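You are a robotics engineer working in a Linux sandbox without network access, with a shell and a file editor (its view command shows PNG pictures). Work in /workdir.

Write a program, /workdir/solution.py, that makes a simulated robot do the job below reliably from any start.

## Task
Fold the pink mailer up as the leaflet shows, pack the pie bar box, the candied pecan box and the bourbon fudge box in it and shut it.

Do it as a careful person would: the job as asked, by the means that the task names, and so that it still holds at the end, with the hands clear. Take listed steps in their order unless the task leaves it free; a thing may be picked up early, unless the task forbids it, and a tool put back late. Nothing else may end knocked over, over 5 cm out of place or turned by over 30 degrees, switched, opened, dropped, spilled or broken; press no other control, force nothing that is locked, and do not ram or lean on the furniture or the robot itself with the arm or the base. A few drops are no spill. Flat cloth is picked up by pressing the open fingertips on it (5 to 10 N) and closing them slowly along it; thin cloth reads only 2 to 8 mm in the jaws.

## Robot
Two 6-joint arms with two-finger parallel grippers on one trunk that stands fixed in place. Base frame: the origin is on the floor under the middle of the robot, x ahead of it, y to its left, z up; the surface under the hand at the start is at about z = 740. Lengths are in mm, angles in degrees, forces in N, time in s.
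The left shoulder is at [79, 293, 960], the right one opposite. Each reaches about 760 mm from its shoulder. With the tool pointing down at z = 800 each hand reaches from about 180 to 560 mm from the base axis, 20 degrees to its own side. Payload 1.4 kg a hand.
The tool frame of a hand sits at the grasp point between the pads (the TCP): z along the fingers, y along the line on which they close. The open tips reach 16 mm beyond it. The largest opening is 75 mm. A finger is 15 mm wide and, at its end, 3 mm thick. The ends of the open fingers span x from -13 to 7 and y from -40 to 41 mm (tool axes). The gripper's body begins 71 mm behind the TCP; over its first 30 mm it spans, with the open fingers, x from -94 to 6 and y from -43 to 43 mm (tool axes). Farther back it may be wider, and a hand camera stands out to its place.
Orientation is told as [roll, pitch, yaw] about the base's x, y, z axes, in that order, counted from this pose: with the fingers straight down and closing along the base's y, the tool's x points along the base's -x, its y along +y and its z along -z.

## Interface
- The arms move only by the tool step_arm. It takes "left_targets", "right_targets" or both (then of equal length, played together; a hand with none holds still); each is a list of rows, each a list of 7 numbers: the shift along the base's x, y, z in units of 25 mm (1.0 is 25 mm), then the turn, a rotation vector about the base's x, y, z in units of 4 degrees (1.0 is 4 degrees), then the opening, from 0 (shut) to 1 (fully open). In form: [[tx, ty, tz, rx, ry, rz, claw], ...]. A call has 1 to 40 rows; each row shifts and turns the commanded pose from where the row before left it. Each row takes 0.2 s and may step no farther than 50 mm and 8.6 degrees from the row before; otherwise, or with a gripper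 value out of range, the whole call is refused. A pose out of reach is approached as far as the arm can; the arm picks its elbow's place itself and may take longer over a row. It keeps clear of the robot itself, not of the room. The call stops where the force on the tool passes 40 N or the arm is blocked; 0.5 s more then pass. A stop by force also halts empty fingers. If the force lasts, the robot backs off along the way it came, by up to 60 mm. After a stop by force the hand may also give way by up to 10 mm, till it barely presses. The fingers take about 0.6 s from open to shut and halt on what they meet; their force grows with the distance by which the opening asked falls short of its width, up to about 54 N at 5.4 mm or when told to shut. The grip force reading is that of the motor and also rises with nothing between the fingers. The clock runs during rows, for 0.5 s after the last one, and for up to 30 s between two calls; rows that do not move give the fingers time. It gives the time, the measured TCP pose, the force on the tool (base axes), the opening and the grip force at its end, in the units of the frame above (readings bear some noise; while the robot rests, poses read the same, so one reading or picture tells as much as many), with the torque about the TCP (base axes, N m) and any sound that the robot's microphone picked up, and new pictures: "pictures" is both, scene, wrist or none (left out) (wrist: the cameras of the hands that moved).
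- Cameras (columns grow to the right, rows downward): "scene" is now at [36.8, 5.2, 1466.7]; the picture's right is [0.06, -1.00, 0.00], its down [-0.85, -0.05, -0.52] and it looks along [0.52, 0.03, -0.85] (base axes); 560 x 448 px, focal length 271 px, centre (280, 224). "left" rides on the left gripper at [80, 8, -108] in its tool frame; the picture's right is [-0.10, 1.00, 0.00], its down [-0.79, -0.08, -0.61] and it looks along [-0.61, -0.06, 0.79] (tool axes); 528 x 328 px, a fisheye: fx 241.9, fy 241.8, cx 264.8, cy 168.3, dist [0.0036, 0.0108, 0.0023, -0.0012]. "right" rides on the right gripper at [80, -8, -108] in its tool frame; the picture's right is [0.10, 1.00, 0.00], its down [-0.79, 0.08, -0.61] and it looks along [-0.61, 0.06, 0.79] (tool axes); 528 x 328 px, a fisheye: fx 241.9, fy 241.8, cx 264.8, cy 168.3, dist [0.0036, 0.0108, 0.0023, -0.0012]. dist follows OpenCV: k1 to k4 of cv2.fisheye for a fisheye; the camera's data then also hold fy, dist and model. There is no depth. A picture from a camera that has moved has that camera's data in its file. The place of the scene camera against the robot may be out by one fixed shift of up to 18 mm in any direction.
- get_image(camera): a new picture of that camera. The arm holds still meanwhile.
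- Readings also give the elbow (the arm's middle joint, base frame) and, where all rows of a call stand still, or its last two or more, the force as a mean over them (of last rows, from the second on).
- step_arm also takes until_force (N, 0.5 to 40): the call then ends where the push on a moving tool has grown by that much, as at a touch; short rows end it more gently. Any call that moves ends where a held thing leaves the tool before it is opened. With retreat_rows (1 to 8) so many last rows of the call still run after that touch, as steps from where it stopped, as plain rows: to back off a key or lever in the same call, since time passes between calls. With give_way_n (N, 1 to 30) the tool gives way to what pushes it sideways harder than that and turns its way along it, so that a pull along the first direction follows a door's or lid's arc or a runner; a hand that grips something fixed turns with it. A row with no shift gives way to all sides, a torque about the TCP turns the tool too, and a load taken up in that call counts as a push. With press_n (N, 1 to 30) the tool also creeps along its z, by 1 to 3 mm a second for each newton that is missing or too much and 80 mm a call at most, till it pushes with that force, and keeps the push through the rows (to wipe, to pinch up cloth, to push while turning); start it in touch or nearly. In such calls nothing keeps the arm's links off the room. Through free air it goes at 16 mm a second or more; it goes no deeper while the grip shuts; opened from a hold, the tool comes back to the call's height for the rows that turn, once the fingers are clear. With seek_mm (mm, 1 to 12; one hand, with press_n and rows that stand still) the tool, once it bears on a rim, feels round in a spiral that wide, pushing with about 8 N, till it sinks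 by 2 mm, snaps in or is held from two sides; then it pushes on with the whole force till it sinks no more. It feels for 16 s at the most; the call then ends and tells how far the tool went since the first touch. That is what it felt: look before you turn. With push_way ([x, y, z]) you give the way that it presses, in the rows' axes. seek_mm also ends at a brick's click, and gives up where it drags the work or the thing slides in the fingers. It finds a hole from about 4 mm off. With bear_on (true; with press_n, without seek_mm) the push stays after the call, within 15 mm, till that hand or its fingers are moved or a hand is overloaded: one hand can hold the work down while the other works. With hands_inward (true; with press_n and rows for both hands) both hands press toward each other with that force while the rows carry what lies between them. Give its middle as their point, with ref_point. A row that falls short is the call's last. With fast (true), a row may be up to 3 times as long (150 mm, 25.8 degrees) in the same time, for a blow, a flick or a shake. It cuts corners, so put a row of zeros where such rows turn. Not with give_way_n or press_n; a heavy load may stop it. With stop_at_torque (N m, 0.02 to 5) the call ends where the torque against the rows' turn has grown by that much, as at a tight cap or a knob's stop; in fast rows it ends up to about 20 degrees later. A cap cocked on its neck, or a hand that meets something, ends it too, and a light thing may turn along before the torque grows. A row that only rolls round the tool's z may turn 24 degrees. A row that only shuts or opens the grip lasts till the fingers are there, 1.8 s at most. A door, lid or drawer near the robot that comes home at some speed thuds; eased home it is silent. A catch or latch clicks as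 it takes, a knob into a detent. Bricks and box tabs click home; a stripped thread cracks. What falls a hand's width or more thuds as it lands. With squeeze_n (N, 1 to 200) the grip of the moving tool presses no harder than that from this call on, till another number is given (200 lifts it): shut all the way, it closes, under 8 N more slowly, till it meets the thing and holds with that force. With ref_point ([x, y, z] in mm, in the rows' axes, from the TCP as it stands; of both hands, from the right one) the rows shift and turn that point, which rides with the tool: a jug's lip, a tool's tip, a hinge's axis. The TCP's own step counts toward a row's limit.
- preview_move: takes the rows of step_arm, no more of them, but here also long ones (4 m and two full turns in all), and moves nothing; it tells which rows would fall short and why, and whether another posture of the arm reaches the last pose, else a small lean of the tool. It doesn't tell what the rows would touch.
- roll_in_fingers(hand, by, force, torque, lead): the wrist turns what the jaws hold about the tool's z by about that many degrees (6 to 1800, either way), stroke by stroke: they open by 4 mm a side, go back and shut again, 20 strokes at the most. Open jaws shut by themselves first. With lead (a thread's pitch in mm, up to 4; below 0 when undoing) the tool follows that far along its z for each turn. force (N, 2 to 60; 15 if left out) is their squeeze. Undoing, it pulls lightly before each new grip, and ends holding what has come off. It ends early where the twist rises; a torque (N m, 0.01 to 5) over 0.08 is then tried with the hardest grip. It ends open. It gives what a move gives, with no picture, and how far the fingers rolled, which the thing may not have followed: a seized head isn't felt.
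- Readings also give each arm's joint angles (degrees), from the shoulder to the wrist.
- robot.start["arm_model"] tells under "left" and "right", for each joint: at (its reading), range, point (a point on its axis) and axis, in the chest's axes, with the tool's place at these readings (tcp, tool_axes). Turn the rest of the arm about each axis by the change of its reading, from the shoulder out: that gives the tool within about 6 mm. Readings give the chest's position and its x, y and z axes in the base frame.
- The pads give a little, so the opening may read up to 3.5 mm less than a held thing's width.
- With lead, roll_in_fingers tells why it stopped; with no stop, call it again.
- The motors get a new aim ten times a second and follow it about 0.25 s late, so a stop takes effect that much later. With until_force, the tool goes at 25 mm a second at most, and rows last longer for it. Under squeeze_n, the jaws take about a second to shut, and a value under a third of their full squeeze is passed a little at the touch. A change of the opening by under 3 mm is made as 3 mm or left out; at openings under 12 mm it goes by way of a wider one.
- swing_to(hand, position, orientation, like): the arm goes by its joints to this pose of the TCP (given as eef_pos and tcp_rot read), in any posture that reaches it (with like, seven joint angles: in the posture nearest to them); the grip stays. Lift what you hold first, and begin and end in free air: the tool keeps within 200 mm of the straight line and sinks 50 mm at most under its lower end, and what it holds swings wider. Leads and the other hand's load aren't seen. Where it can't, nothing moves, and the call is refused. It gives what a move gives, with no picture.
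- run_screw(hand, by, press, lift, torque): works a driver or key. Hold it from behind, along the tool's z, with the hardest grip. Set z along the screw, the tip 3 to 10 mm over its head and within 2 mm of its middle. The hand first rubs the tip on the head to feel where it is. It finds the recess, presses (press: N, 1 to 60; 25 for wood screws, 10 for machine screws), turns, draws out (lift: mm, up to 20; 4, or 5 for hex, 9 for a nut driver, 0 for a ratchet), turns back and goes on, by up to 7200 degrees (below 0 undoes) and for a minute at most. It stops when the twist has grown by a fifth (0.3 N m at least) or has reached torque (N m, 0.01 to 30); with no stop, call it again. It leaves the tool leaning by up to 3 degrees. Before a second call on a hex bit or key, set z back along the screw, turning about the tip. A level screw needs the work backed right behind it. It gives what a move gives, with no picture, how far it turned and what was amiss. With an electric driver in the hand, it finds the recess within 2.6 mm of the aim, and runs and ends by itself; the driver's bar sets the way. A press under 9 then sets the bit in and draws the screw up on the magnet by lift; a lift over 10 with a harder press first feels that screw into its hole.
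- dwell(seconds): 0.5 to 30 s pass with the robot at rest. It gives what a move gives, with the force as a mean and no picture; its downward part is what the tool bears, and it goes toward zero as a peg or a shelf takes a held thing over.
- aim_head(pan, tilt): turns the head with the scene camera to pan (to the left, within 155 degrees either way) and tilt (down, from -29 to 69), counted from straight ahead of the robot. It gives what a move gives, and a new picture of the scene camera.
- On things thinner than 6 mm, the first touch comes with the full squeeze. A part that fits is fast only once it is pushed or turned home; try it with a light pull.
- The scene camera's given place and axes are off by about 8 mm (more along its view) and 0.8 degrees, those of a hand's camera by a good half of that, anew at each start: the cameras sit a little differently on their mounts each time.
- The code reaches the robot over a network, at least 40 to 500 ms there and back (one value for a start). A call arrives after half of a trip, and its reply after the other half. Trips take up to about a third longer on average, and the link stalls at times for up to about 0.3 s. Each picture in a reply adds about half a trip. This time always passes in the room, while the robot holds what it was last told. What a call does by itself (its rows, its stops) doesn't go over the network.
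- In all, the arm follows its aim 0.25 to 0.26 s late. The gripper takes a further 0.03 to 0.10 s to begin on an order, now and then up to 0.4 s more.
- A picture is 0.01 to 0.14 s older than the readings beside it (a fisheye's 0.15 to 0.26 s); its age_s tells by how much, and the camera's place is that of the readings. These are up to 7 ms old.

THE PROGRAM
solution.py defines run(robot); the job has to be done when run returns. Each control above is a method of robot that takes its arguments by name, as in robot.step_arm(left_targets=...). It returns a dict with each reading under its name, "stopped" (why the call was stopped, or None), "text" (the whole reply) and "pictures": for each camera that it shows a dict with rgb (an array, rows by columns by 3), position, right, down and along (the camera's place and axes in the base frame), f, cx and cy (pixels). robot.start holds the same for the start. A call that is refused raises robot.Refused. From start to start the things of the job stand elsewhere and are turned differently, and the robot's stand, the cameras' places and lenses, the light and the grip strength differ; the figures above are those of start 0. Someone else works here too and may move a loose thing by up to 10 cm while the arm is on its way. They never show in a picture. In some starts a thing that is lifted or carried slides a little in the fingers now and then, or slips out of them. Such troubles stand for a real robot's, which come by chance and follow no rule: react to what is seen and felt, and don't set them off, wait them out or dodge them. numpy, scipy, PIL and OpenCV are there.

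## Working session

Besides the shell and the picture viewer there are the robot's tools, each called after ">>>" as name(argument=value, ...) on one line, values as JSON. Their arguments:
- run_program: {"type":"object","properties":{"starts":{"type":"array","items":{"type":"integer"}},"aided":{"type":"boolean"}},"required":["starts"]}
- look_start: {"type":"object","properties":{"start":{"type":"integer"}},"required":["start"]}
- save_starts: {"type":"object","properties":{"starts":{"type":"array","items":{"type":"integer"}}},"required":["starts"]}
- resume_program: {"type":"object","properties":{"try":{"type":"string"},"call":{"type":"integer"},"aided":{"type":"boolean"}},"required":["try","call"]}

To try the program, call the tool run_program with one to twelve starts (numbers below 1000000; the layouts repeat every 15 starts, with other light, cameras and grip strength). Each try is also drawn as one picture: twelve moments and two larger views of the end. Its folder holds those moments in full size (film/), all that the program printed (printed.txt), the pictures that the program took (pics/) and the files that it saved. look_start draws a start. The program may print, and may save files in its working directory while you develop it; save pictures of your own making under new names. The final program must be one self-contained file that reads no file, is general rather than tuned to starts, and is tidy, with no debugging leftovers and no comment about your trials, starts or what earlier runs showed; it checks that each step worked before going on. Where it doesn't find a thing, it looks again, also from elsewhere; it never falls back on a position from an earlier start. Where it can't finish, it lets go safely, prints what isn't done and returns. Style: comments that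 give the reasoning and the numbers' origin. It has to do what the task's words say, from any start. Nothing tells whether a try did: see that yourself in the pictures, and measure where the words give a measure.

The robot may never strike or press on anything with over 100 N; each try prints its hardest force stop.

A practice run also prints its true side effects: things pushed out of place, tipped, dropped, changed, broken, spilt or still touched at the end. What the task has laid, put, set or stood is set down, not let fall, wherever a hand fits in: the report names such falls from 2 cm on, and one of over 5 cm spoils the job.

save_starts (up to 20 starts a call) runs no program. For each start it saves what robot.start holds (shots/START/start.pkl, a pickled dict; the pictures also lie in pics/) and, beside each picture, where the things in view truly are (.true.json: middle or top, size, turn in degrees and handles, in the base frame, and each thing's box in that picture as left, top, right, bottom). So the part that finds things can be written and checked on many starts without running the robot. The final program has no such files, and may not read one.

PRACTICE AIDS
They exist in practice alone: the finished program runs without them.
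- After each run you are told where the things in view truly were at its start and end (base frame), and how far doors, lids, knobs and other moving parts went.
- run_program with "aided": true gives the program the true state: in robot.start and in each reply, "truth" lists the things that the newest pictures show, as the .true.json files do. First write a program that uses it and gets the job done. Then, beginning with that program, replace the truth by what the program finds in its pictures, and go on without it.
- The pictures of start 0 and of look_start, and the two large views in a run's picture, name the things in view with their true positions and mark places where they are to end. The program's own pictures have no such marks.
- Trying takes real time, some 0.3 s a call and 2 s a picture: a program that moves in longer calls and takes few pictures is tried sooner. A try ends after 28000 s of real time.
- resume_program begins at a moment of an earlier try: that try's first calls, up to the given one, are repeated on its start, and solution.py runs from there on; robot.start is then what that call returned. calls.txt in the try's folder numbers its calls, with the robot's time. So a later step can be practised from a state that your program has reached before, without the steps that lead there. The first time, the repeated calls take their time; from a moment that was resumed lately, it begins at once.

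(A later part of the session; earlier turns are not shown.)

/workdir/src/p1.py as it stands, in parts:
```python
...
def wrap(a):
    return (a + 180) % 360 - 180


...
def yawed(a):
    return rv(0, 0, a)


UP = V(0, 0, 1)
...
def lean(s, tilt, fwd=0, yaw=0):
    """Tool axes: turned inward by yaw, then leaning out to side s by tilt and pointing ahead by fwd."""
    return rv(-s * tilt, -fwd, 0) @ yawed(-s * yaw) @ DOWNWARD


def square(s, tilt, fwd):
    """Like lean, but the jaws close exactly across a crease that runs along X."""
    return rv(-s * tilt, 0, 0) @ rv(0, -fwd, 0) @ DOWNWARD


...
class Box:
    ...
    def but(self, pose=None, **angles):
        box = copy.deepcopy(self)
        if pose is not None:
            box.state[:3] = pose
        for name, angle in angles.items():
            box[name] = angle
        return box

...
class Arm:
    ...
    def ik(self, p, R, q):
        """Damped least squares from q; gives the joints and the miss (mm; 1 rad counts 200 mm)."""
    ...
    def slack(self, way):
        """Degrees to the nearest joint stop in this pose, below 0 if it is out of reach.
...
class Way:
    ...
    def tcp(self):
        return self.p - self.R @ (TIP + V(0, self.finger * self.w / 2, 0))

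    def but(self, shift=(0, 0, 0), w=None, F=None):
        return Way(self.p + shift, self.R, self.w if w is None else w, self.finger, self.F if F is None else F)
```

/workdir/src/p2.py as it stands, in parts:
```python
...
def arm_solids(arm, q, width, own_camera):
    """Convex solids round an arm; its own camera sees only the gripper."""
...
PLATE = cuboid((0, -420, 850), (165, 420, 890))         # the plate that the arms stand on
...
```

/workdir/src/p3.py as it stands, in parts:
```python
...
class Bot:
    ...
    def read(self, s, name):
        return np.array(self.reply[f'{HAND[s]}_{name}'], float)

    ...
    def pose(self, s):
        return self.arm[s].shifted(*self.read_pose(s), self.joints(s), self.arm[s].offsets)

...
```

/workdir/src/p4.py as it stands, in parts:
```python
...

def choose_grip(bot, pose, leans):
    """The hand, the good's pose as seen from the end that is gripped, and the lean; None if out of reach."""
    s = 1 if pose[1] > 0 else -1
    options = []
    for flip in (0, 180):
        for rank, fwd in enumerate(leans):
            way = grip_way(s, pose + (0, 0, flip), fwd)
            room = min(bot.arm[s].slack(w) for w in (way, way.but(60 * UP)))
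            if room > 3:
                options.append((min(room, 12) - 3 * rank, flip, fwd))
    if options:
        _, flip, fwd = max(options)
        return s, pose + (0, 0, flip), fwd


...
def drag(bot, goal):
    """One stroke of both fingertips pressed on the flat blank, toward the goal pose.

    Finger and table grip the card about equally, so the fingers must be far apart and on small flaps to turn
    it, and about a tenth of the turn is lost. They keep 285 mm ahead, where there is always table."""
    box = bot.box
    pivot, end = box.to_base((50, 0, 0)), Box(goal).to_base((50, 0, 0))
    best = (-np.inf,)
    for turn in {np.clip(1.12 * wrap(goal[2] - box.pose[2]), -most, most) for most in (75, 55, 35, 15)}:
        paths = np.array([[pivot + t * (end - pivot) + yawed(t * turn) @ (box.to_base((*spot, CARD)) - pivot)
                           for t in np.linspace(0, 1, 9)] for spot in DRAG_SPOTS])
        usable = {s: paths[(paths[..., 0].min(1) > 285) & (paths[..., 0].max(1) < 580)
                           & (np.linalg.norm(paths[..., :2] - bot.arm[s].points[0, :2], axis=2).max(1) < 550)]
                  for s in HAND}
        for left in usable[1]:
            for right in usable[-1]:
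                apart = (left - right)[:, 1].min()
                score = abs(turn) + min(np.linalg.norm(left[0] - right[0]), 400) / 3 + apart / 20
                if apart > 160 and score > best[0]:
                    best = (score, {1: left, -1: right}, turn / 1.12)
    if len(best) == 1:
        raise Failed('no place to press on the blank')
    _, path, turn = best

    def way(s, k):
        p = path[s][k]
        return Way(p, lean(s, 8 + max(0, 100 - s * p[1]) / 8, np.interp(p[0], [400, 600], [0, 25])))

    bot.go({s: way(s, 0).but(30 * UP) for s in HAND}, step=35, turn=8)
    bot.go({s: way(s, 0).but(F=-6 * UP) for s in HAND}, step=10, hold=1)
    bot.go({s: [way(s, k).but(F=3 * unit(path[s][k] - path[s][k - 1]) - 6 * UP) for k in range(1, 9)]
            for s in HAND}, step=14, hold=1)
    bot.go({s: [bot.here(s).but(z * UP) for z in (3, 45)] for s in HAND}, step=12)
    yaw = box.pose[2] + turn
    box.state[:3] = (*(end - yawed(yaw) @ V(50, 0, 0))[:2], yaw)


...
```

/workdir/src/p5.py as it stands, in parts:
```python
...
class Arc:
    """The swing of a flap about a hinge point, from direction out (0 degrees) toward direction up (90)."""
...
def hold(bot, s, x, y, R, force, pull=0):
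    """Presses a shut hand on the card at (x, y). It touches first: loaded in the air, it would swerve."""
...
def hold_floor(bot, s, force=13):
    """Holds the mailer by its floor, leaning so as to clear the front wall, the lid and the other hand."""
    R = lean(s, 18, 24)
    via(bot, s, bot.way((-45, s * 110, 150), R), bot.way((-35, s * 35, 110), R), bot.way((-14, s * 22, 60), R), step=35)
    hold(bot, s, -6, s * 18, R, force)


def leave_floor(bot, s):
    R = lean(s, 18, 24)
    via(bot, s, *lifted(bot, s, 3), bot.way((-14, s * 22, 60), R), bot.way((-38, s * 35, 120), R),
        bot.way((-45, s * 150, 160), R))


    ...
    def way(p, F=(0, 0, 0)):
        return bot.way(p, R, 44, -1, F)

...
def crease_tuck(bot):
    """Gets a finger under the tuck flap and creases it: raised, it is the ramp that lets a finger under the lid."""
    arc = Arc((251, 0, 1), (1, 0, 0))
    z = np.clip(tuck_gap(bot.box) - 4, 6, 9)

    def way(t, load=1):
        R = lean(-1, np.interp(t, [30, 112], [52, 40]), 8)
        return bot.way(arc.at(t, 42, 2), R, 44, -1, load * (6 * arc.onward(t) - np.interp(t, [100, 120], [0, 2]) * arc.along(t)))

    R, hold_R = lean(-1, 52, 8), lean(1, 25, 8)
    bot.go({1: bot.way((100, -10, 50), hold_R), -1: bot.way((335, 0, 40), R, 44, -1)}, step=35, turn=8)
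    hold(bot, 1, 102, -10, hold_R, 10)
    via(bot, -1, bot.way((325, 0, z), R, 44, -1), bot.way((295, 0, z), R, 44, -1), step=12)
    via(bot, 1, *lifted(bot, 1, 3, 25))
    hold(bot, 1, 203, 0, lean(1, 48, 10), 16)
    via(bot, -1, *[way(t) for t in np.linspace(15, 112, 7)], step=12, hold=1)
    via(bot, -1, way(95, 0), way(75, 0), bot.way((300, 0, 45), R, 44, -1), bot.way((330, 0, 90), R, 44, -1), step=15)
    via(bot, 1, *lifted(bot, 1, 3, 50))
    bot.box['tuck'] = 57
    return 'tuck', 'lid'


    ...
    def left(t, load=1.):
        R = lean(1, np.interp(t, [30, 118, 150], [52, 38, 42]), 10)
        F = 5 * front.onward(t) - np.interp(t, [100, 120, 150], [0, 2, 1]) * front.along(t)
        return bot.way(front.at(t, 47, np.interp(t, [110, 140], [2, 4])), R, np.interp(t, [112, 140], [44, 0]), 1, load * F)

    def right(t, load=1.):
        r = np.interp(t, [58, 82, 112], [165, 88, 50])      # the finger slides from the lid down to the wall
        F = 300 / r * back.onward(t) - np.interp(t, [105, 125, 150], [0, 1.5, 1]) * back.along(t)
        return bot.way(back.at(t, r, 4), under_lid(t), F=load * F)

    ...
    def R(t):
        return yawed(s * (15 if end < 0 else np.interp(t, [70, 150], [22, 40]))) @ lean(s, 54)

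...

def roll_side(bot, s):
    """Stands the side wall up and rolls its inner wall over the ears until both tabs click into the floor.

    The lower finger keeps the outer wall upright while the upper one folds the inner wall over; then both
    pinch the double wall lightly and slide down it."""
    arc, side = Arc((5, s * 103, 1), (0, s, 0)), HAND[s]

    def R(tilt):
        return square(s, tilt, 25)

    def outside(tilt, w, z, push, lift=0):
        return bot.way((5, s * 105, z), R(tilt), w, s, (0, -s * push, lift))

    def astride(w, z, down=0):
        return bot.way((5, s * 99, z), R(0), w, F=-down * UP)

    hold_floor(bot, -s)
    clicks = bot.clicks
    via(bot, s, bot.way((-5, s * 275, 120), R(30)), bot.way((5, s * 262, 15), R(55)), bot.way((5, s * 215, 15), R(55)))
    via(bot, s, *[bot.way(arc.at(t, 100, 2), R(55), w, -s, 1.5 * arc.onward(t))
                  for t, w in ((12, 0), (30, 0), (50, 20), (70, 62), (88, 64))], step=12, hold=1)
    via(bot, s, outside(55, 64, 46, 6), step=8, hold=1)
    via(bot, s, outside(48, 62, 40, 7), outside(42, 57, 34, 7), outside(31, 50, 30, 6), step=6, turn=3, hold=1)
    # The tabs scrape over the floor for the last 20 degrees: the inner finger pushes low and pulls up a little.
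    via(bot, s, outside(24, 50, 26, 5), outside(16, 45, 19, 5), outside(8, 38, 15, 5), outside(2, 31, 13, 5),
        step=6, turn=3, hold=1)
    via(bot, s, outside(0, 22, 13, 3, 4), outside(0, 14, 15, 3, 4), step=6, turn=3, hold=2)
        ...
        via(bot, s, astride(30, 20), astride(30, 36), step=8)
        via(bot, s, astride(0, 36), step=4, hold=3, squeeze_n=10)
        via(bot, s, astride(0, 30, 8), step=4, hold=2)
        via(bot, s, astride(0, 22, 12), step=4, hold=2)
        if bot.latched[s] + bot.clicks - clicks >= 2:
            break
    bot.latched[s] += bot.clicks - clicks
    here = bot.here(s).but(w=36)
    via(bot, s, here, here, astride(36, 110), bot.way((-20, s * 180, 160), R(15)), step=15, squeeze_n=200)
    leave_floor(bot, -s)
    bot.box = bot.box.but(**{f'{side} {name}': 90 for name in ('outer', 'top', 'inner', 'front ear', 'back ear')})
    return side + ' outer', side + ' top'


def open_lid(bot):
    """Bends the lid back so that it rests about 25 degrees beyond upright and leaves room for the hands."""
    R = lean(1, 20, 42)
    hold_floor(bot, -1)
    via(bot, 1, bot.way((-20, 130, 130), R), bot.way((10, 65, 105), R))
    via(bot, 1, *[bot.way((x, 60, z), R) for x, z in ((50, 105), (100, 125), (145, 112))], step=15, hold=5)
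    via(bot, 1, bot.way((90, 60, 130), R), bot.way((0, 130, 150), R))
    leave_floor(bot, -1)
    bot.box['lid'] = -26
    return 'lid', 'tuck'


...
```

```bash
        if f.f_code.co_name not in ('go', 'via', 'call', 'caller', 'convey', 'look_from', 'work', 'run', '<lambda>', 'wrapped') and f.f_code.co_name in globals(): o.append(f'{f.f_code.co_name}:{f.f_lineno}')
        f = f.f_back
    return o[0] if o else ''
class Spy:
    def __init__(s, robot): s.r = robot; s.start = robot.start; s.Refused = robot.Refused; s.bot = None
    def __getattr__(s, name):
        def call(**kw):
            who = caller(); extra = name == 'step_arm' and 'pictures' not in kw and FILM and who.split(':')[0] in FILM and all(r[-1][:6] == [0] * 6 for k, r in kw.items() if k.endswith('targets'))
            if extra: kw['pictures'] = FILM_CAMS
            if hasattr(s.r, 'dry'): s.r.tag = who
            r = getattr(s.r, name)(**kw); G['n'] += 1
            if hasattr(s.r, 'dry'): return r
            seen = [t['name'][12:] for t in r.get('truth', [])] if r.get('pictures') else []
            if seen: G['truth'].update({t['name']: t for t in r['truth']})
            d = dict(r); d.update(n=G['n'], tag=who, T=dict(G['truth'])); d['pictures'] = {k: {**p, 'rgb': cv2.imencode('.jpg' if extra else '.png', np.ascontiguousarray(p['rgb'][..., ::-1]))[1].ravel()} for k, p in (r.get('pictures') or {}).items()}; LOG.append(d)
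            b = s.bot; old = b.reply; b.reply = r; o = f"{G['n']} {who}"; tb = true_box(); ref = tb.but(tb.pose + G['gauge']) if seen else b.box
            for k in HAND:
                if HAND[k] + '_targets' in kw or r['stopped']: o += f" {HAND[k][0]}[{fmt(ref.from_base(b.tip(k)))}]F[{fmt(b.force(k) @ ref.axes)}]w{b.width(k):.0f}"
            b.reply = old
            if seen: o += ' ' + state_line(tb, [TN.get(n) for n in seen])
            note = [l[:120] for l in r['text'].split('\n') if ' hand' in l or 'sound' in l or 'heard' in l or 'click' in l]
            say(o, *note)
            if r['stopped'] and 'held' not in r['stopped'] or 'out of reach' in r['text']: say('  !', G['n'], who, note[0][:100] if note else '', loud=True)
            return r
        return call
def snapshot(bot): return pickle.dumps({**{k: v for k, v in bot.__dict__.items() if k not in ('robot', 'reply', 'arm', 'target', 'box')}, 'offsets': {s: bot.arm[s].offsets for s in HAND}, 'state': bot.box.state, 'gauge': G['gauge'], 'n': G['n']})
def restore(bot, blob):
    d = pickle.loads(blob); bot.box = Box(); bot.box.state = d.pop('state'); G['gauge'] = d.pop('gauge'); G['n'] = d.pop('n')
    for s, o in d.pop('offsets').items(): bot.arm[s].offsets = o
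    bot.__dict__.update(d); bot.target = {s: post(s) for s in HAND}
_survey = survey
def survey(bot, *creases):
    before = bot.box.state.copy(); t = time.time(); _survey(bot, *creases); LOG[-1].update(before=before, creases=creases)
    tb = true_box()
    if G['truth']:
        if not G['gauge'].any(): G['gauge'] = V(*(bot.box.pose - tb.pose)[:2], wrap(bot.box.pose[2] - tb.pose[2]))
        e = bot.box.state - tb.state; e[:3] -= G['gauge']; e[2] = wrap(e[2])
        seen = [TN.get(t['name'][12:]) for t in LOG[-1].get('truth', [])]
        bad = {n: e[2 + k] for k, n in enumerate(NAMES) if k and n in seen and abs(e[2 + k]) > 6}
        say(f"== {G['n']} {G.get('step', '')} {state_line(tb)} | m{bot.matched:.2f} e[{fmt(e[:3])}]", *[f'{short(n)}{v:+.0f}' for n, v in bad.items()])
        if CHEAT:
            if abs(e[:3]).max() > 6: bot.box.state[:3] -= e[:3]
            for n, v in bad.items():
                if abs(v) > 10: bot.box[n] = tb[n]
    else: say(f"== {G['n']} {G.get('step', '')} {state_line(bot.box)} | m{bot.matched:.2f}")
    LOG[-1]['snap'] = snapshot(bot); G['step'] = ''
    if STOP and STOP(bot): raise SystemExit
def _wrap(f):
    def wrapped(bot, *a):
        G['step'] = f.__name__ + (str([x for x in a if not isinstance(x, np.ndarray)]) if a else ''); G.setdefault('path', []).append(G['step'].replace('[]', '').replace(' ', ''))
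        try: return f(bot, *a)
        except Failed as e: G['step'] += ' FAILED'; say('  FAILED', G['n'], G['step'], str(e)[:70], loud=True); raise
    wrapped.__name__ = f.__name__; return wrapped
for _n in 'calibrate park drag carry prise_lid crease_tuck crease_front raise_walls fold_ear push_upright crease_side roll_side open_lid fold_wing pack spread shut press_lid reopen'.split():
    if _n in globals(): globals()[_n] = _wrap(globals()[_n])
_locate = locate_goods
def locate_goods(bot, names):
    _locate(bot, names); o = f"-- {G['n']} goods"
    for n in names:
        t = G['truth'].get(n + ' box'); p = bot.goods.get(n)
        o += f" {n[:3]} " + ('NONE' if p is None else f'[{fmt(p)}]') + (f"e[{fmt([*(p[:2] - t['centre'][:2]), wrap(2 * (p[2] - t['yaw'] - 90)) / 2])}]" if t and p is not None else '')
    say(o); LOG[-1]['snap0'] = snapshot(bot)
_run, _Bot = run, Bot
def Bot(robot): robot.bot = _Bot(robot); return robot.bot
def run(robot):
    spy = Spy(robot)
    try:
        if RESUME:
            bot = Bot(spy); restore(bot, base64.b64decode(RESUME))
            try: work(bot)
            except Failed as e: print('Not finished:', e)
        else: _run(spy)
    except SystemExit: pass
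    except Exception: print(traceback.format_exc()[-900:])
    finally:
        if not hasattr(robot, 'dry'):
            pickle.dump(LOG, open('log.pkl', 'wb')); open('trace.txt', 'w').write('\n'.join(OUT) + '\n')
CHEAT = True; FILM = (); FILM_CAMS = 'scene'; RESUME = None; STOP = None
E
cat > mk <<'E'
#!/bin/bash
# mk [CONFIG LINE] ; builds solution.py with the harness.  mk final -> without
cd /workdir
if [ "$1" = final ]; then cat src/p[1-6].py > solution.py; exit; fi
cat src/p[1-6].py src/dbg.py > solution.py; echo "$1" >> solution.py
if [ -n "$2" ]; then python3 - $2 $3 >> solution.py <<'P'
import sys,pickle,base64,glob
L=pickle.load(open(glob.glob(f'runs/{sys.argv[1]}*')[0]+'/log.pkl','rb'))
print('RESUME =',base64.b64encode([r for r in L if r['n']==int(sys.argv[2])][0]['snap']))
P
fi
python3 -m py_compile solution.py
E
cat > dev/dry2.py <<'E'
# dry run of the new program: ideal arms, expected states
import sys, pickle, json, numpy as np, cv2
from scipy.spatial import cKDTree
ns = {}; exec(open('solution.py').read(), ns); globals().update({k: ns[k] for k in 'V Arm PANELS NAMES Rotation DOWNWARD HAND'.split()})
rv = lambda v: ns['rv'](*v)
old = open('dev/dry.py').read(); exec(old[old.index('def boxpts'):old.index('NEAR = 12')])
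def panel_dist(box, P):
    out = {}
    for k, R, t in zip(NAMES, *box.frames()):
        Q = (P - t) @ R; Q = Q[abs(Q[:, 2]) < 12]
        if not len(Q): continue
        a = np.array(PANELS[k][3], float); b = np.roll(a, -1, 0); e = b - a
        u = np.clip(((Q[:, None, :2] - a) * e).sum(-1) / (e * e).sum(-1), 0, 1); d = np.linalg.norm(Q[:, None, :2] - a - u[..., None] * e, axis=-1).min(1)
        y = Q[:, None, 1]; cr = ((a[:, 1] > y) != (b[:, 1] > y)) & (Q[:, None, 0] < a[:, 0] + (y - a[:, 1]) / (e[:, 1] + 1e-9) * e[:, 0])
        d[cr.sum(1) % 2 == 1] = 0; out[k] = np.hypot(d, Q[:, 2]).min()
    return out
class Fake:
    dry = True
    class Refused(Exception): pass
    def __init__(s, st):
        s.start = st; s.r = dict(st); s.A = {h: Arm(st, h) for h in ('left', 'right')}; s.t = 0; s.last = {}; s.n = 0
        s.c = {h: [V(*st[h + '_eef_pos']), Rotation.from_euler('xyz', st[h + '_tcp_rot'], degrees=True).as_matrix() @ DOWNWARD, np.array(st[h + '_joint angles'])[s.A[h].used], st[h + '_width']] for h in s.A}
    def step_arm(s, **kw):
        rows = {h: kw[h + '_targets'] for h in s.A if h + '_targets' in kw}; msg = {}; s.n += 1
        def rep(k, v, i):
            if k not in msg or v < msg[k][0]: msg[k] = (v, i)
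        n = len(next(iter(rows.values()))); s.t += .2 * n + .8; who = s.tag.split(':')[0]
        for i in range(n):
            for h, r in rows.items():
                c = s.c[h]; r = np.array(r[i]); assert np.linalg.norm(r[:3]) <= 2 and np.linalg.norm(r[3:6]) <= 2.15
                c[0] = c[0] + 25 * r[:3]; c[1] = rv(4 * r[3:6]) @ c[1]; c[3] = 75 * r[6]; c[2], e = s.A[h].ik(c[0], c[1], c[2])
                if e > 1: rep(h[0] + ' REACH', -e, f'{i} q={c[2].round()}')
                m = np.minimum(c[2] - s.A[h].limits[:, 0], s.A[h].limits[:, 1] - c[2]) - V(0, 0, 12, 0, 0, 0)
                if m.min() < 4: rep(f'{h[0]} lim{m.argmin()}={s.c[h][2][m.argmin()] // 20 * 20:.0f}', m.min(), i)
            if QUICK and i % 2: continue
            P = {h: parts(h, s.A[h], s.c[h][2], s.c[h][3]) for h in s.A}
            al = {h: np.vstack(list(P[h].values()))[::3] for h in P}
            d = cKDTree(al['left']).query(al['right'], distance_upper_bound=40)[0].min()
            if d < 28: rep('ARMS', d, i)
            for h in rows:
                Q = al[h]; d = np.linalg.norm(np.maximum(0, np.c_[Q[:, 0] - 160, abs(Q[:, 1]) - 400, abs(Q[:, 2] - 870) - 25]), axis=1).min()
                if d < 15: rep(h[0] + ' PLATE', d, i)
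                for k, Q in P[h].items():
                    if k not in ('tip', 'finger') and Q[:, 2].min() < 750: rep(f'{h[0]} {k}-table', Q[:, 2].min() - 740, i)
                    if not QUICK and who not in BLIND and (k not in ('tip', 'finger') or who in FULL):
                        for pn, d in panel_dist(BOT[0].box, Q).items():
                            if d < (3 if k in ('tip', 'finger') else 7) and not (k == 'tip' and Q[:, 2].min() < 747): rep(f"{h[0]} {k}-{ns['short'](pn)}", d, i)
        new = {k: v for k, v in msg.items() if s.last.get(k, (99,))[0] > v[0] + .5}; s.last = msg
        if new: print('  !', s.tag, '; '.join(f'{k} {v:.0f}@{i}' for k, (v, i) in new.items()), f'/{n}')
        r = dict(s.r); r['text'] = 'click click' if kw.get('squeeze_n') == 10 else ''; r['stopped'] = None
        for h in s.A:
            p, R, q, w = s.c[h]; r[h + '_eef_pos'] = p; r[h + '_tcp_rot'] = Rotation.from_matrix(R @ DOWNWARD).as_euler('xyz', degrees=True)
            r[h + '_width'] = max(w, 45 if who in ('pick', 'park', 'pack') else 3 if who == 'seize' else 0); r[h + '_joint angles'] = np.insert(q, 2, 0); r[h + '_ft_force'] = V(0, 0, 0)
        s.r = r; return r
    def aim_head(s, **k): return s.r
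    def dwell(s, **k): return s.r
BLIND = ('carry', 'crease_side', 'crease_front', 'raise_walls', 'drag', 'shut'); FULL = ('survey', 'hold_floor', 'leave_floor', 'hold', 'pack', 'spread', 'locate_goods', 'push_upright')
QUICK = 'q' in sys.argv; BOT = []; STATES = []
def dry(start):
    st = pickle.load(open(f'shots/{start}/start.pkl', 'rb')); T = {t['name']: t for t in json.load(open(f'shots/{start}/pics/000_scene.true.json'))['things']}
    goods = {n: V(*T[n + ' box']['centre'][:2], T[n + ' box']['yaw'] + 90) for n in ns['GOODS']}
    def calibrate(bot):
        BOT[:] = [bot]; bot.box = ns['true_box'](T); bot.go({s: ns['aside'](s) for s in HAND})
        mid = np.clip(bot.box.to_base((50, 0, 0))[1], -60, 60)
        for k, (x, y, z, *a) in enumerate(ns['CALIBRATION_POSES']): bot.go({s: ns['Way']((x, mid + (0, 50, -50)[k % 3] + s * y, 740 + z), ns['lean'](s, *a), 30) for s in HAND})
    def survey(bot, *c):
        bot.go({s: ns['post'](s) for s in HAND}, step=40, turn=8); STATES.append(bot.box.but())
        if 'v' in sys.argv: print(ns['G'].get('step'), ns['fmt'](bot.box.pose))
        if 'g' in sys.argv and len(STATES) > 3: raise SystemExit
    def locate(bot, names):
        bot.go({s: ns['aside'](s) for s in HAND}, step=40, turn=8); bot.goods.update({n: goods[n] for n in names})
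    park0 = ns['park']; gw = ns['grip_way']; last = []
    def grip_way(s, pose, *a, **k): last[:] = [pose]; return gw(s, pose, *a, **k)
    def park(bot, name):
        ok = ns['choose_grip'](bot, goods[name], (27, 15, 36, 4)); park0(bot, name); u = ns['unit'](goods[name][:2] - (60, 300 * np.sign(goods[name][1])))
        new = last[0] if ok else goods[name] - (*(90 * u), 0); print('   park', name[:3], ns['fmt'](goods[name]), ok and ok[2], '->', ns['fmt'](new)); goods[name] = new
    ns.update(calibrate=calibrate, survey=survey, locate_goods=locate, find_good=lambda v, n, b: goods[n], park=park, grip_way=grip_way)
    ns['_Bot'].views = lambda s: {0: 0, 1: 0, -1: 0}
    order = ns['_Bot'].order; ns['_Bot'].order = lambda b, s, w: order(b, s, w.but(F=(0, 0, 0)))
    f = Fake(st); ns['run'](f); print('time', round(f.t), 'calls', f.n)
    pickle.dump([b.state for b in STATES], open('tmp/states.pkl', 'wb'))
if __name__ == '__main__': dry(sys.argv[1])
E
./mk ""; time python3 dev/dry2.py 10 v | cut -c1-200
```

```text
   park bou 488,-385,12 27 -> 420,-440,0
   park can 526,282,-80 27 -> 370,500,0
park['candied pecan'] 403,2,-5
drag[] 368,21,-54
drag[] 397,30,-90
prise_lid 397,30,-90
  ! hold:1059 l tip-li 1@1; l finger-li 1@2 /4
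  ! crease_tuck:1136 ARMS 25@11 /13
crease_tuck 397,30,-90
crease_front 397,30,-90
raise_walls 397,30,-90
carry[] 424,5,-15
carry[] 430,0,0
  ! hold:1058 r wrist-tu 0@1 /2
  ! fold_ear:1220 l body-Lfe 3@20 /24
  ! leave_floor:1084 r wrist-tu 1@0 /12
fold_ear[1, -1] 430,0,0
  ! hold:1058 r wrist-tu 0@1 /2
  ! fold_ear:1220 l body-Lfe 0@18; l body-Lwi 0@18 /22
  ! leave_floor:1084 r wrist-tu 1@0 /12
fold_ear[1, 1] 430,0,0
  ! hold:1058 l wrist-tu 1@1 /2
  ! fold_ear:1220 r body-Rfe 3@20 /24
  ! leave_floor:1084 l wrist-tu 1@1 /12
fold_ear[-1, -1] 430,0,0
  ! hold:1058 l wrist-tu 1@1 /2
  ! fold_ear:1220 r body-Rfe 0@18; r body-Rwi 0@18 /22
  ! leave_floor:1084 l wrist-tu 1@1 /12
fold_ear[-1, 1] 430,0,0
crease_side[-1] 430,0,0
  ! hold:1058 l wrist-tu 1@1 /2
  ! roll_side:1285 r wrist-tu 0@8; ARMS 26@10 /12
  ! roll_side:1287 ARMS 23@0 /4
  ! roll_side:1291 r wrist-tu 0@0 /4
  ! roll_side:1297 r body-tu 0@8 /15
  ! leave_floor:1084 l wrist-tu 1@1 /12
roll_side[-1] 430,0,0
crease_side[1] 430,0,0
  ! hold:1058 r wrist-tu 0@1 /2
  ! roll_side:1285 l wrist-tu 0@6; ARMS 25@11 /13
  ! roll_side:1287 ARMS 23@0 /4
  ! roll_side:1297 l wrist-tu 0@2; l body-tu 0@8 /15
  ! leave_floor:1084 r wrist-tu 1@0 /12
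roll_side[1] 430,0,0
  ! hold:1058 r wrist-tu 0@1 /2
  ! open_lid:1308 l body-tu 0@4; l body-li 0@10; l body-Lwi 0@10 /16
  ! leave_floor:1084 r wrist-tu 1@0 /12
open_lid 430,0,0
carry[] 382,0,4
  ! fold_wing:1326 l body-Lwi 2@10 /12
  ! fold_wing:1328 l body-Lwi 0@0 /7
fold_wing[1] 382,0,4
carry[] 382,0,-4
  ! hold:1058 l body-Lwi 5@1 /2
  ! fold_wing:1326 r body-Rwi 2@10 /12
  ! fold_wing:1328 r body-Rwi 0@0 /7
fold_wing[-1] 382,0,-4
time 597 calls 227
real	0m55.526s
user	0m55.390s
sys	0m0.181s
```

```bash
cd /workdir && python3 - <<'E'
s=open('src/p5.py').read()
s=s.replace("R = lean(s, 18, 24)","R = lean(s, 22, 30)").replace("bot.way((-35, s * 35, 110), R), bot.way((-14, s * 22, 60), R), step=35)\n    hold(bot, s, -6, s * 18, R, force)","bot.way((-40, s * 35, 110), R), bot.way((-22, s * 22, 60), R), step=35)\n    hold(bot, s, -9, s * 20, R, force)")
s=s.replace("bot.way((-14, s * 22, 60), R), bot.way((-38, s * 35, 120), R)","bot.way((-22, s * 22, 60), R), bot.way((-42, s * 35, 120), R)")
a=s.index('def roll_side'); b=s.index('def open_lid'); t=s[a:b]
t=t.replace("Arc((5, s","Arc((-6, s").replace("square(s, tilt, 25)","square(s, tilt, 32)").replace("bot.way((5, s","bot.way((-6, s").replace("bot.way((-5, s * 275","bot.way((-15, s * 275").replace("astride(36, 110), bot.way((-20, s * 180, 160), R(15))","bot.way((-35, s * 99, 100), R(0), 36), bot.way((-40, s * 190, 150), R(15))")
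s=s[:a]+t+s[b:]
s=s.replace("hold(bot, 1, 203, 0, lean(1, 48, 10), 16)","hold(bot, 1, 200, 0, lean(1, 48, 10), 16)")
open('src/p5.py','w').write(s)
E
./mk ""; (python3 dev/dry2.py 10 | grep -E "roll_side|floor|hold|time" | cut -c1-200 | sort -u) & (for s in 0 1 2 3 4 5 6 7 8 9 11 12 13 14; do echo "start $s"; python3 dev/dry2.py $s q g | cut -c1-150; done > tmp/d.txt); wait; cat tmp/d.txt | grep -v ^time
```

```text
  ! hold:1059 l body-fr 1@2; l body-Lto 4@2; l body-Lin 4@2 /4
  ! hold:1059 l body-fr 2@2; l body-Lfe 5@2 /4
  ! hold:1059 l tip-li 1@1; l finger-li 1@2 /4
  ! hold:1059 r body-Rto 1@2; r body-Rin 1@2; r body-fr 2@2; r body-Rfe 5@2 /4
  ! hold:1059 r body-fr 1@2; r body-Rto 4@2; r body-Rin 4@2 /4
  ! hold:1059 r body-fr 2@2; r body-Rfe 5@2 /4
  ! leave_floor:1084 l body-fr 1@0; l body-Lto 5@0; l body-Lin 5@0 /12
  ! leave_floor:1084 l body-fr 3@0; l body-Lfe 7@0 /12
  ! leave_floor:1084 r body-fr 1@0; r body-Rto 5@0; r body-Rin 5@0 /12
  ! leave_floor:1084 r body-fr 3@0; r body-Rfe 6@0; r body-Rto 2@0; r body-Rin 2@0 /12
  ! leave_floor:1084 r body-fr 3@0; r body-Rfe 7@0 /12
time 595 calls 227
start 0
   park bou 421,-357,36 27 -> 420,-440,0
   park pie 590,273,47 27 -> 480,420,0
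  ! crease_tuck:1136 ARMS 27@12 /13
start 1
   park can 369,318,246 27 -> 370,420,0
  ! pick:894 r PLATE 11@6 /7
   park bou 318,-193,189 15 -> 420,-440,0
  ! crease_tuck:1136 ARMS 27@12 /13
start 2
   park bou 596,-369,220 27 -> 420,-440,0
   park can 446,277,241 27 -> 420,420,0
  ! pick:885 l PLATE 7@10 /12
  ! pick:894 l PLATE 0@2 /7
   park pie 298,241,-20 15 -> 420,500,0
start 3
   park pie 598,341,76 27 -> 370,500,0
  ! pick:885 r PLATE 7@10 /13
  ! pick:894 r PLATE 0@2 /7
   park bou 289,-182,203 15 -> 420,-440,0
start 4
   park bou 528,-297,168 27 -> 420,-440,0
   park pie 386,239,52 27 -> 480,420,0
start 5
   park bou 423,-327,-46 27 -> 420,-440,0
start 6
  ! pick:885 r PLATE 14@6 /9
  ! pick:894 r PLATE 6@6 /7
   park bou 305,-387,-31 15 -> 420,-440,0
   park can 474,373,-45 27 -> 480,420,0
start 7
   park bou 612,-178,201 27 -> 420,-440,0
  FAILED 23 drag[] FAILED no place to press on the blank
  FAILED 24 drag[] FAILED no place to press on the blank
  FAILED 25 drag[] FAILED no place to press on the blank
start 8
  ! pick:885 r PLATE 7@6 /9
  ! pick:894 r PLATE 0@2 /7
   park bou 277,-392,-44 15 -> 420,-440,0
   park can 506,309,93 27 -> 420,420,0
  ! pick:885 l PLATE 1@14 /17
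  ! pick:894 l PLATE 0@0 /7
   park pie 237,274,247 15 -> 420,500,0
start 9
   park bou 409,-345,134 27 -> 420,-440,0
   park pie 375,321,107 27 -> 370,500,0
start 11
   park bou 499,-405,91 27 -> 420,-440,0
start 12
   park bou 426,-349,257 27 -> 420,-440,0
   park pie 307,307,-54 27 -> 420,420,0
   park can 537,256,96 27 -> 420,500,0
  ! crease_tuck:1136 ARMS 27@12 /13
start 13
   park can 692,342,99 None -> 602,336,99
   park can 602,336,99 None -> 512,330,99
   park can 512,330,99 27 -> 480,500,0
   park bou 503,-201,138 27 -> 420,-440,0
start 14
   park pie 312,320,112 27 -> 370,420,0
   park bou 378,-222,142 27 -> 420,-440,0
```

```bash
cd /workdir && python3 - <<'E'
s=open('src/p5.py').read()
s=s.replace("R = lean(s, 22, 30)","R = lean(s, 20, 32)").replace("bot.way((-40, s * 35, 110), R), bot.way((-22, s * 22, 60), R), step=35)\n    hold(bot, s, -9, s * 20, R, force)","bot.way((-35, s * 35, 110), R), bot.way((-10, s * 22, 60), R), step=35)\n    hold(bot, s, 6, s * 20, R, force)")
s=s.replace("bot.way((-22, s * 22, 60), R), bot.way((-42, s * 35, 120), R)","bot.way((-10, s * 22, 60), R), bot.way((-38, s * 35, 120), R)")
open('src/p5.py','w').write(s)
s=open('src/p4.py').read()
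s=s.replace("""    best = (-np.inf,)
    for turn in {np.clip(1.12 * wrap(goal[2] - box.pose[2]), -most, most) for most in (75, 55, 35, 15)}:
        paths""","""    turns = {np.clip(1.12 * wrap(goal[2] - box.pose[2]), -most, most) for most in (75, 55, 35, 15, 0)}
    best = (-np.inf,)
    for turn, shift in [(turn, part * (end - pivot)) for turn in turns for part in (1, .6, .3)]:
        paths""").replace("pivot + t * (end - pivot) + yawed","pivot + t * shift + yawed").replace("score = abs(turn) + min(np.linalg.norm(left[0] - right[0]), 400) / 3 + apart / 20","span = min(np.linalg.norm(left[0] - right[0]), 400)\n                score = abs(turn) + np.linalg.norm(shift) / 3 + span / 3 + apart / 20")
s=s.replace("turn / 1.12)","turn / 1.12, shift)").replace("_, path, turn = best","_, path, turn, shift = best").replace("(*(end - yawed(yaw)","(*(pivot + shift - yawed(yaw)")
s=s.replace("room = min(bot.arm[s].slack(w) for w in (way, way.but(60 * UP)))","room = min(min(bot.arm[s].slack(w), plate_gap(bot.arm[s], w)) for w in (way, way.but(60 * UP)))")
s=s.replace('''def choose_grip(''','''def plate_gap(arm, way):
    """How far the gripper, its camera and the wrist stay ahead of the robot's own plate."""
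    q, _ = arm.ik(way.tcp(), way.R, arm.q0)
    corners = np.vstack(arm_solids(arm, q, way.w, False)[:5])
    return corners[corners[:, 2] < PLATE[:, 2].max() + 25, 0].min() - PLATE[:, 0].max() + 10


def choose_grip(''').replace("(27, 15, 36, 4)","(27, 15, 36, 4, -6)")
open('src/p4.py','w').write(s)
E
sed -i 's/(27, 15, 36, 4)/(27, 15, 36, 4, -6)/' dev/dry2.py
./mk ""; (python3 dev/dry2.py 10 | grep -E "roll_side|floor|hold|time" | cut -c1-200 | sort -u) & (for s in 1 2 3 6 7 8 14; do echo "start $s"; python3 dev/dry2.py $s q g v| cut -c1-150; done > tmp/d.txt); wait; cat tmp/d.txt | grep -v "^time\|^park\|^prise\|^crease"; ./mk "FILM=('prise_lid','crease_tuck','crease_front','raise_walls','fold_ear','push_upright','crease_side','roll_side','open_lid','fold_wing','carry')"
```

```text
  ! hold:1068 l tip-li 1@1; l finger-li 1@2 /4
  ! hold:1068 r body-Rto 3@2; r body-Rin 3@2 /4
  ! leave_floor:1093 r body-Rto 5@0; r body-Rin 5@0 /12
time 592 calls 227
start 1
   park can 369,318,246 27 -> 370,420,0
  ! pick:901 r PLATE 11@6 /7
   park bou 318,-193,189 15 -> 420,-440,0
drag[] 397,30,-90
  ! crease_tuck:1145 ARMS 27@12 /13
start 2
   park bou 596,-369,220 27 -> 420,-440,0
   park can 446,277,241 27 -> 420,420,0
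   park pie 298,241,-20 4 -> 420,500,0
drag[] 369,21,-56
drag[] 397,30,-90
start 3
   park pie 598,341,76 27 -> 370,500,0
  ! pick:901 r PLATE 13@6 /7
   park bou 289,-182,203 4 -> 420,-440,0
drag[] 369,22,-56
drag[] 397,30,-90
start 6
  ! pick:892 r PLATE 14@6 /9
  ! pick:901 r PLATE 6@6 /7
   park bou 305,-387,-31 15 -> 420,-440,0
   park can 474,373,-45 27 -> 480,420,0
drag[] 439,-48,146
drag[] 439,7,213
drag[] 397,30,270
start 7
   park bou 612,-178,201 27 -> 420,-440,0
drag[] 349,-5,-17
drag[] 377,26,-66
drag[] 397,30,-90
start 8
  ! pick:901 r PLATE 13@6 /7
   park bou 277,-392,-44 4 -> 420,-440,0
   park can 506,309,93 27 -> 420,420,0
  ! pick:892 l PLATE 14@8 /11
   park pie 237,274,247 -6 -> 420,500,0
drag[] 349,-34,17
drag[] 365,18,-50
drag[] 397,30,-90
start 14
   park pie 312,320,112 27 -> 370,420,0
   park bou 378,-222,142 27 -> 420,-440,0
drag[] 489,-25,166
drag[] 438,9,215
drag[] 397,30,270
```

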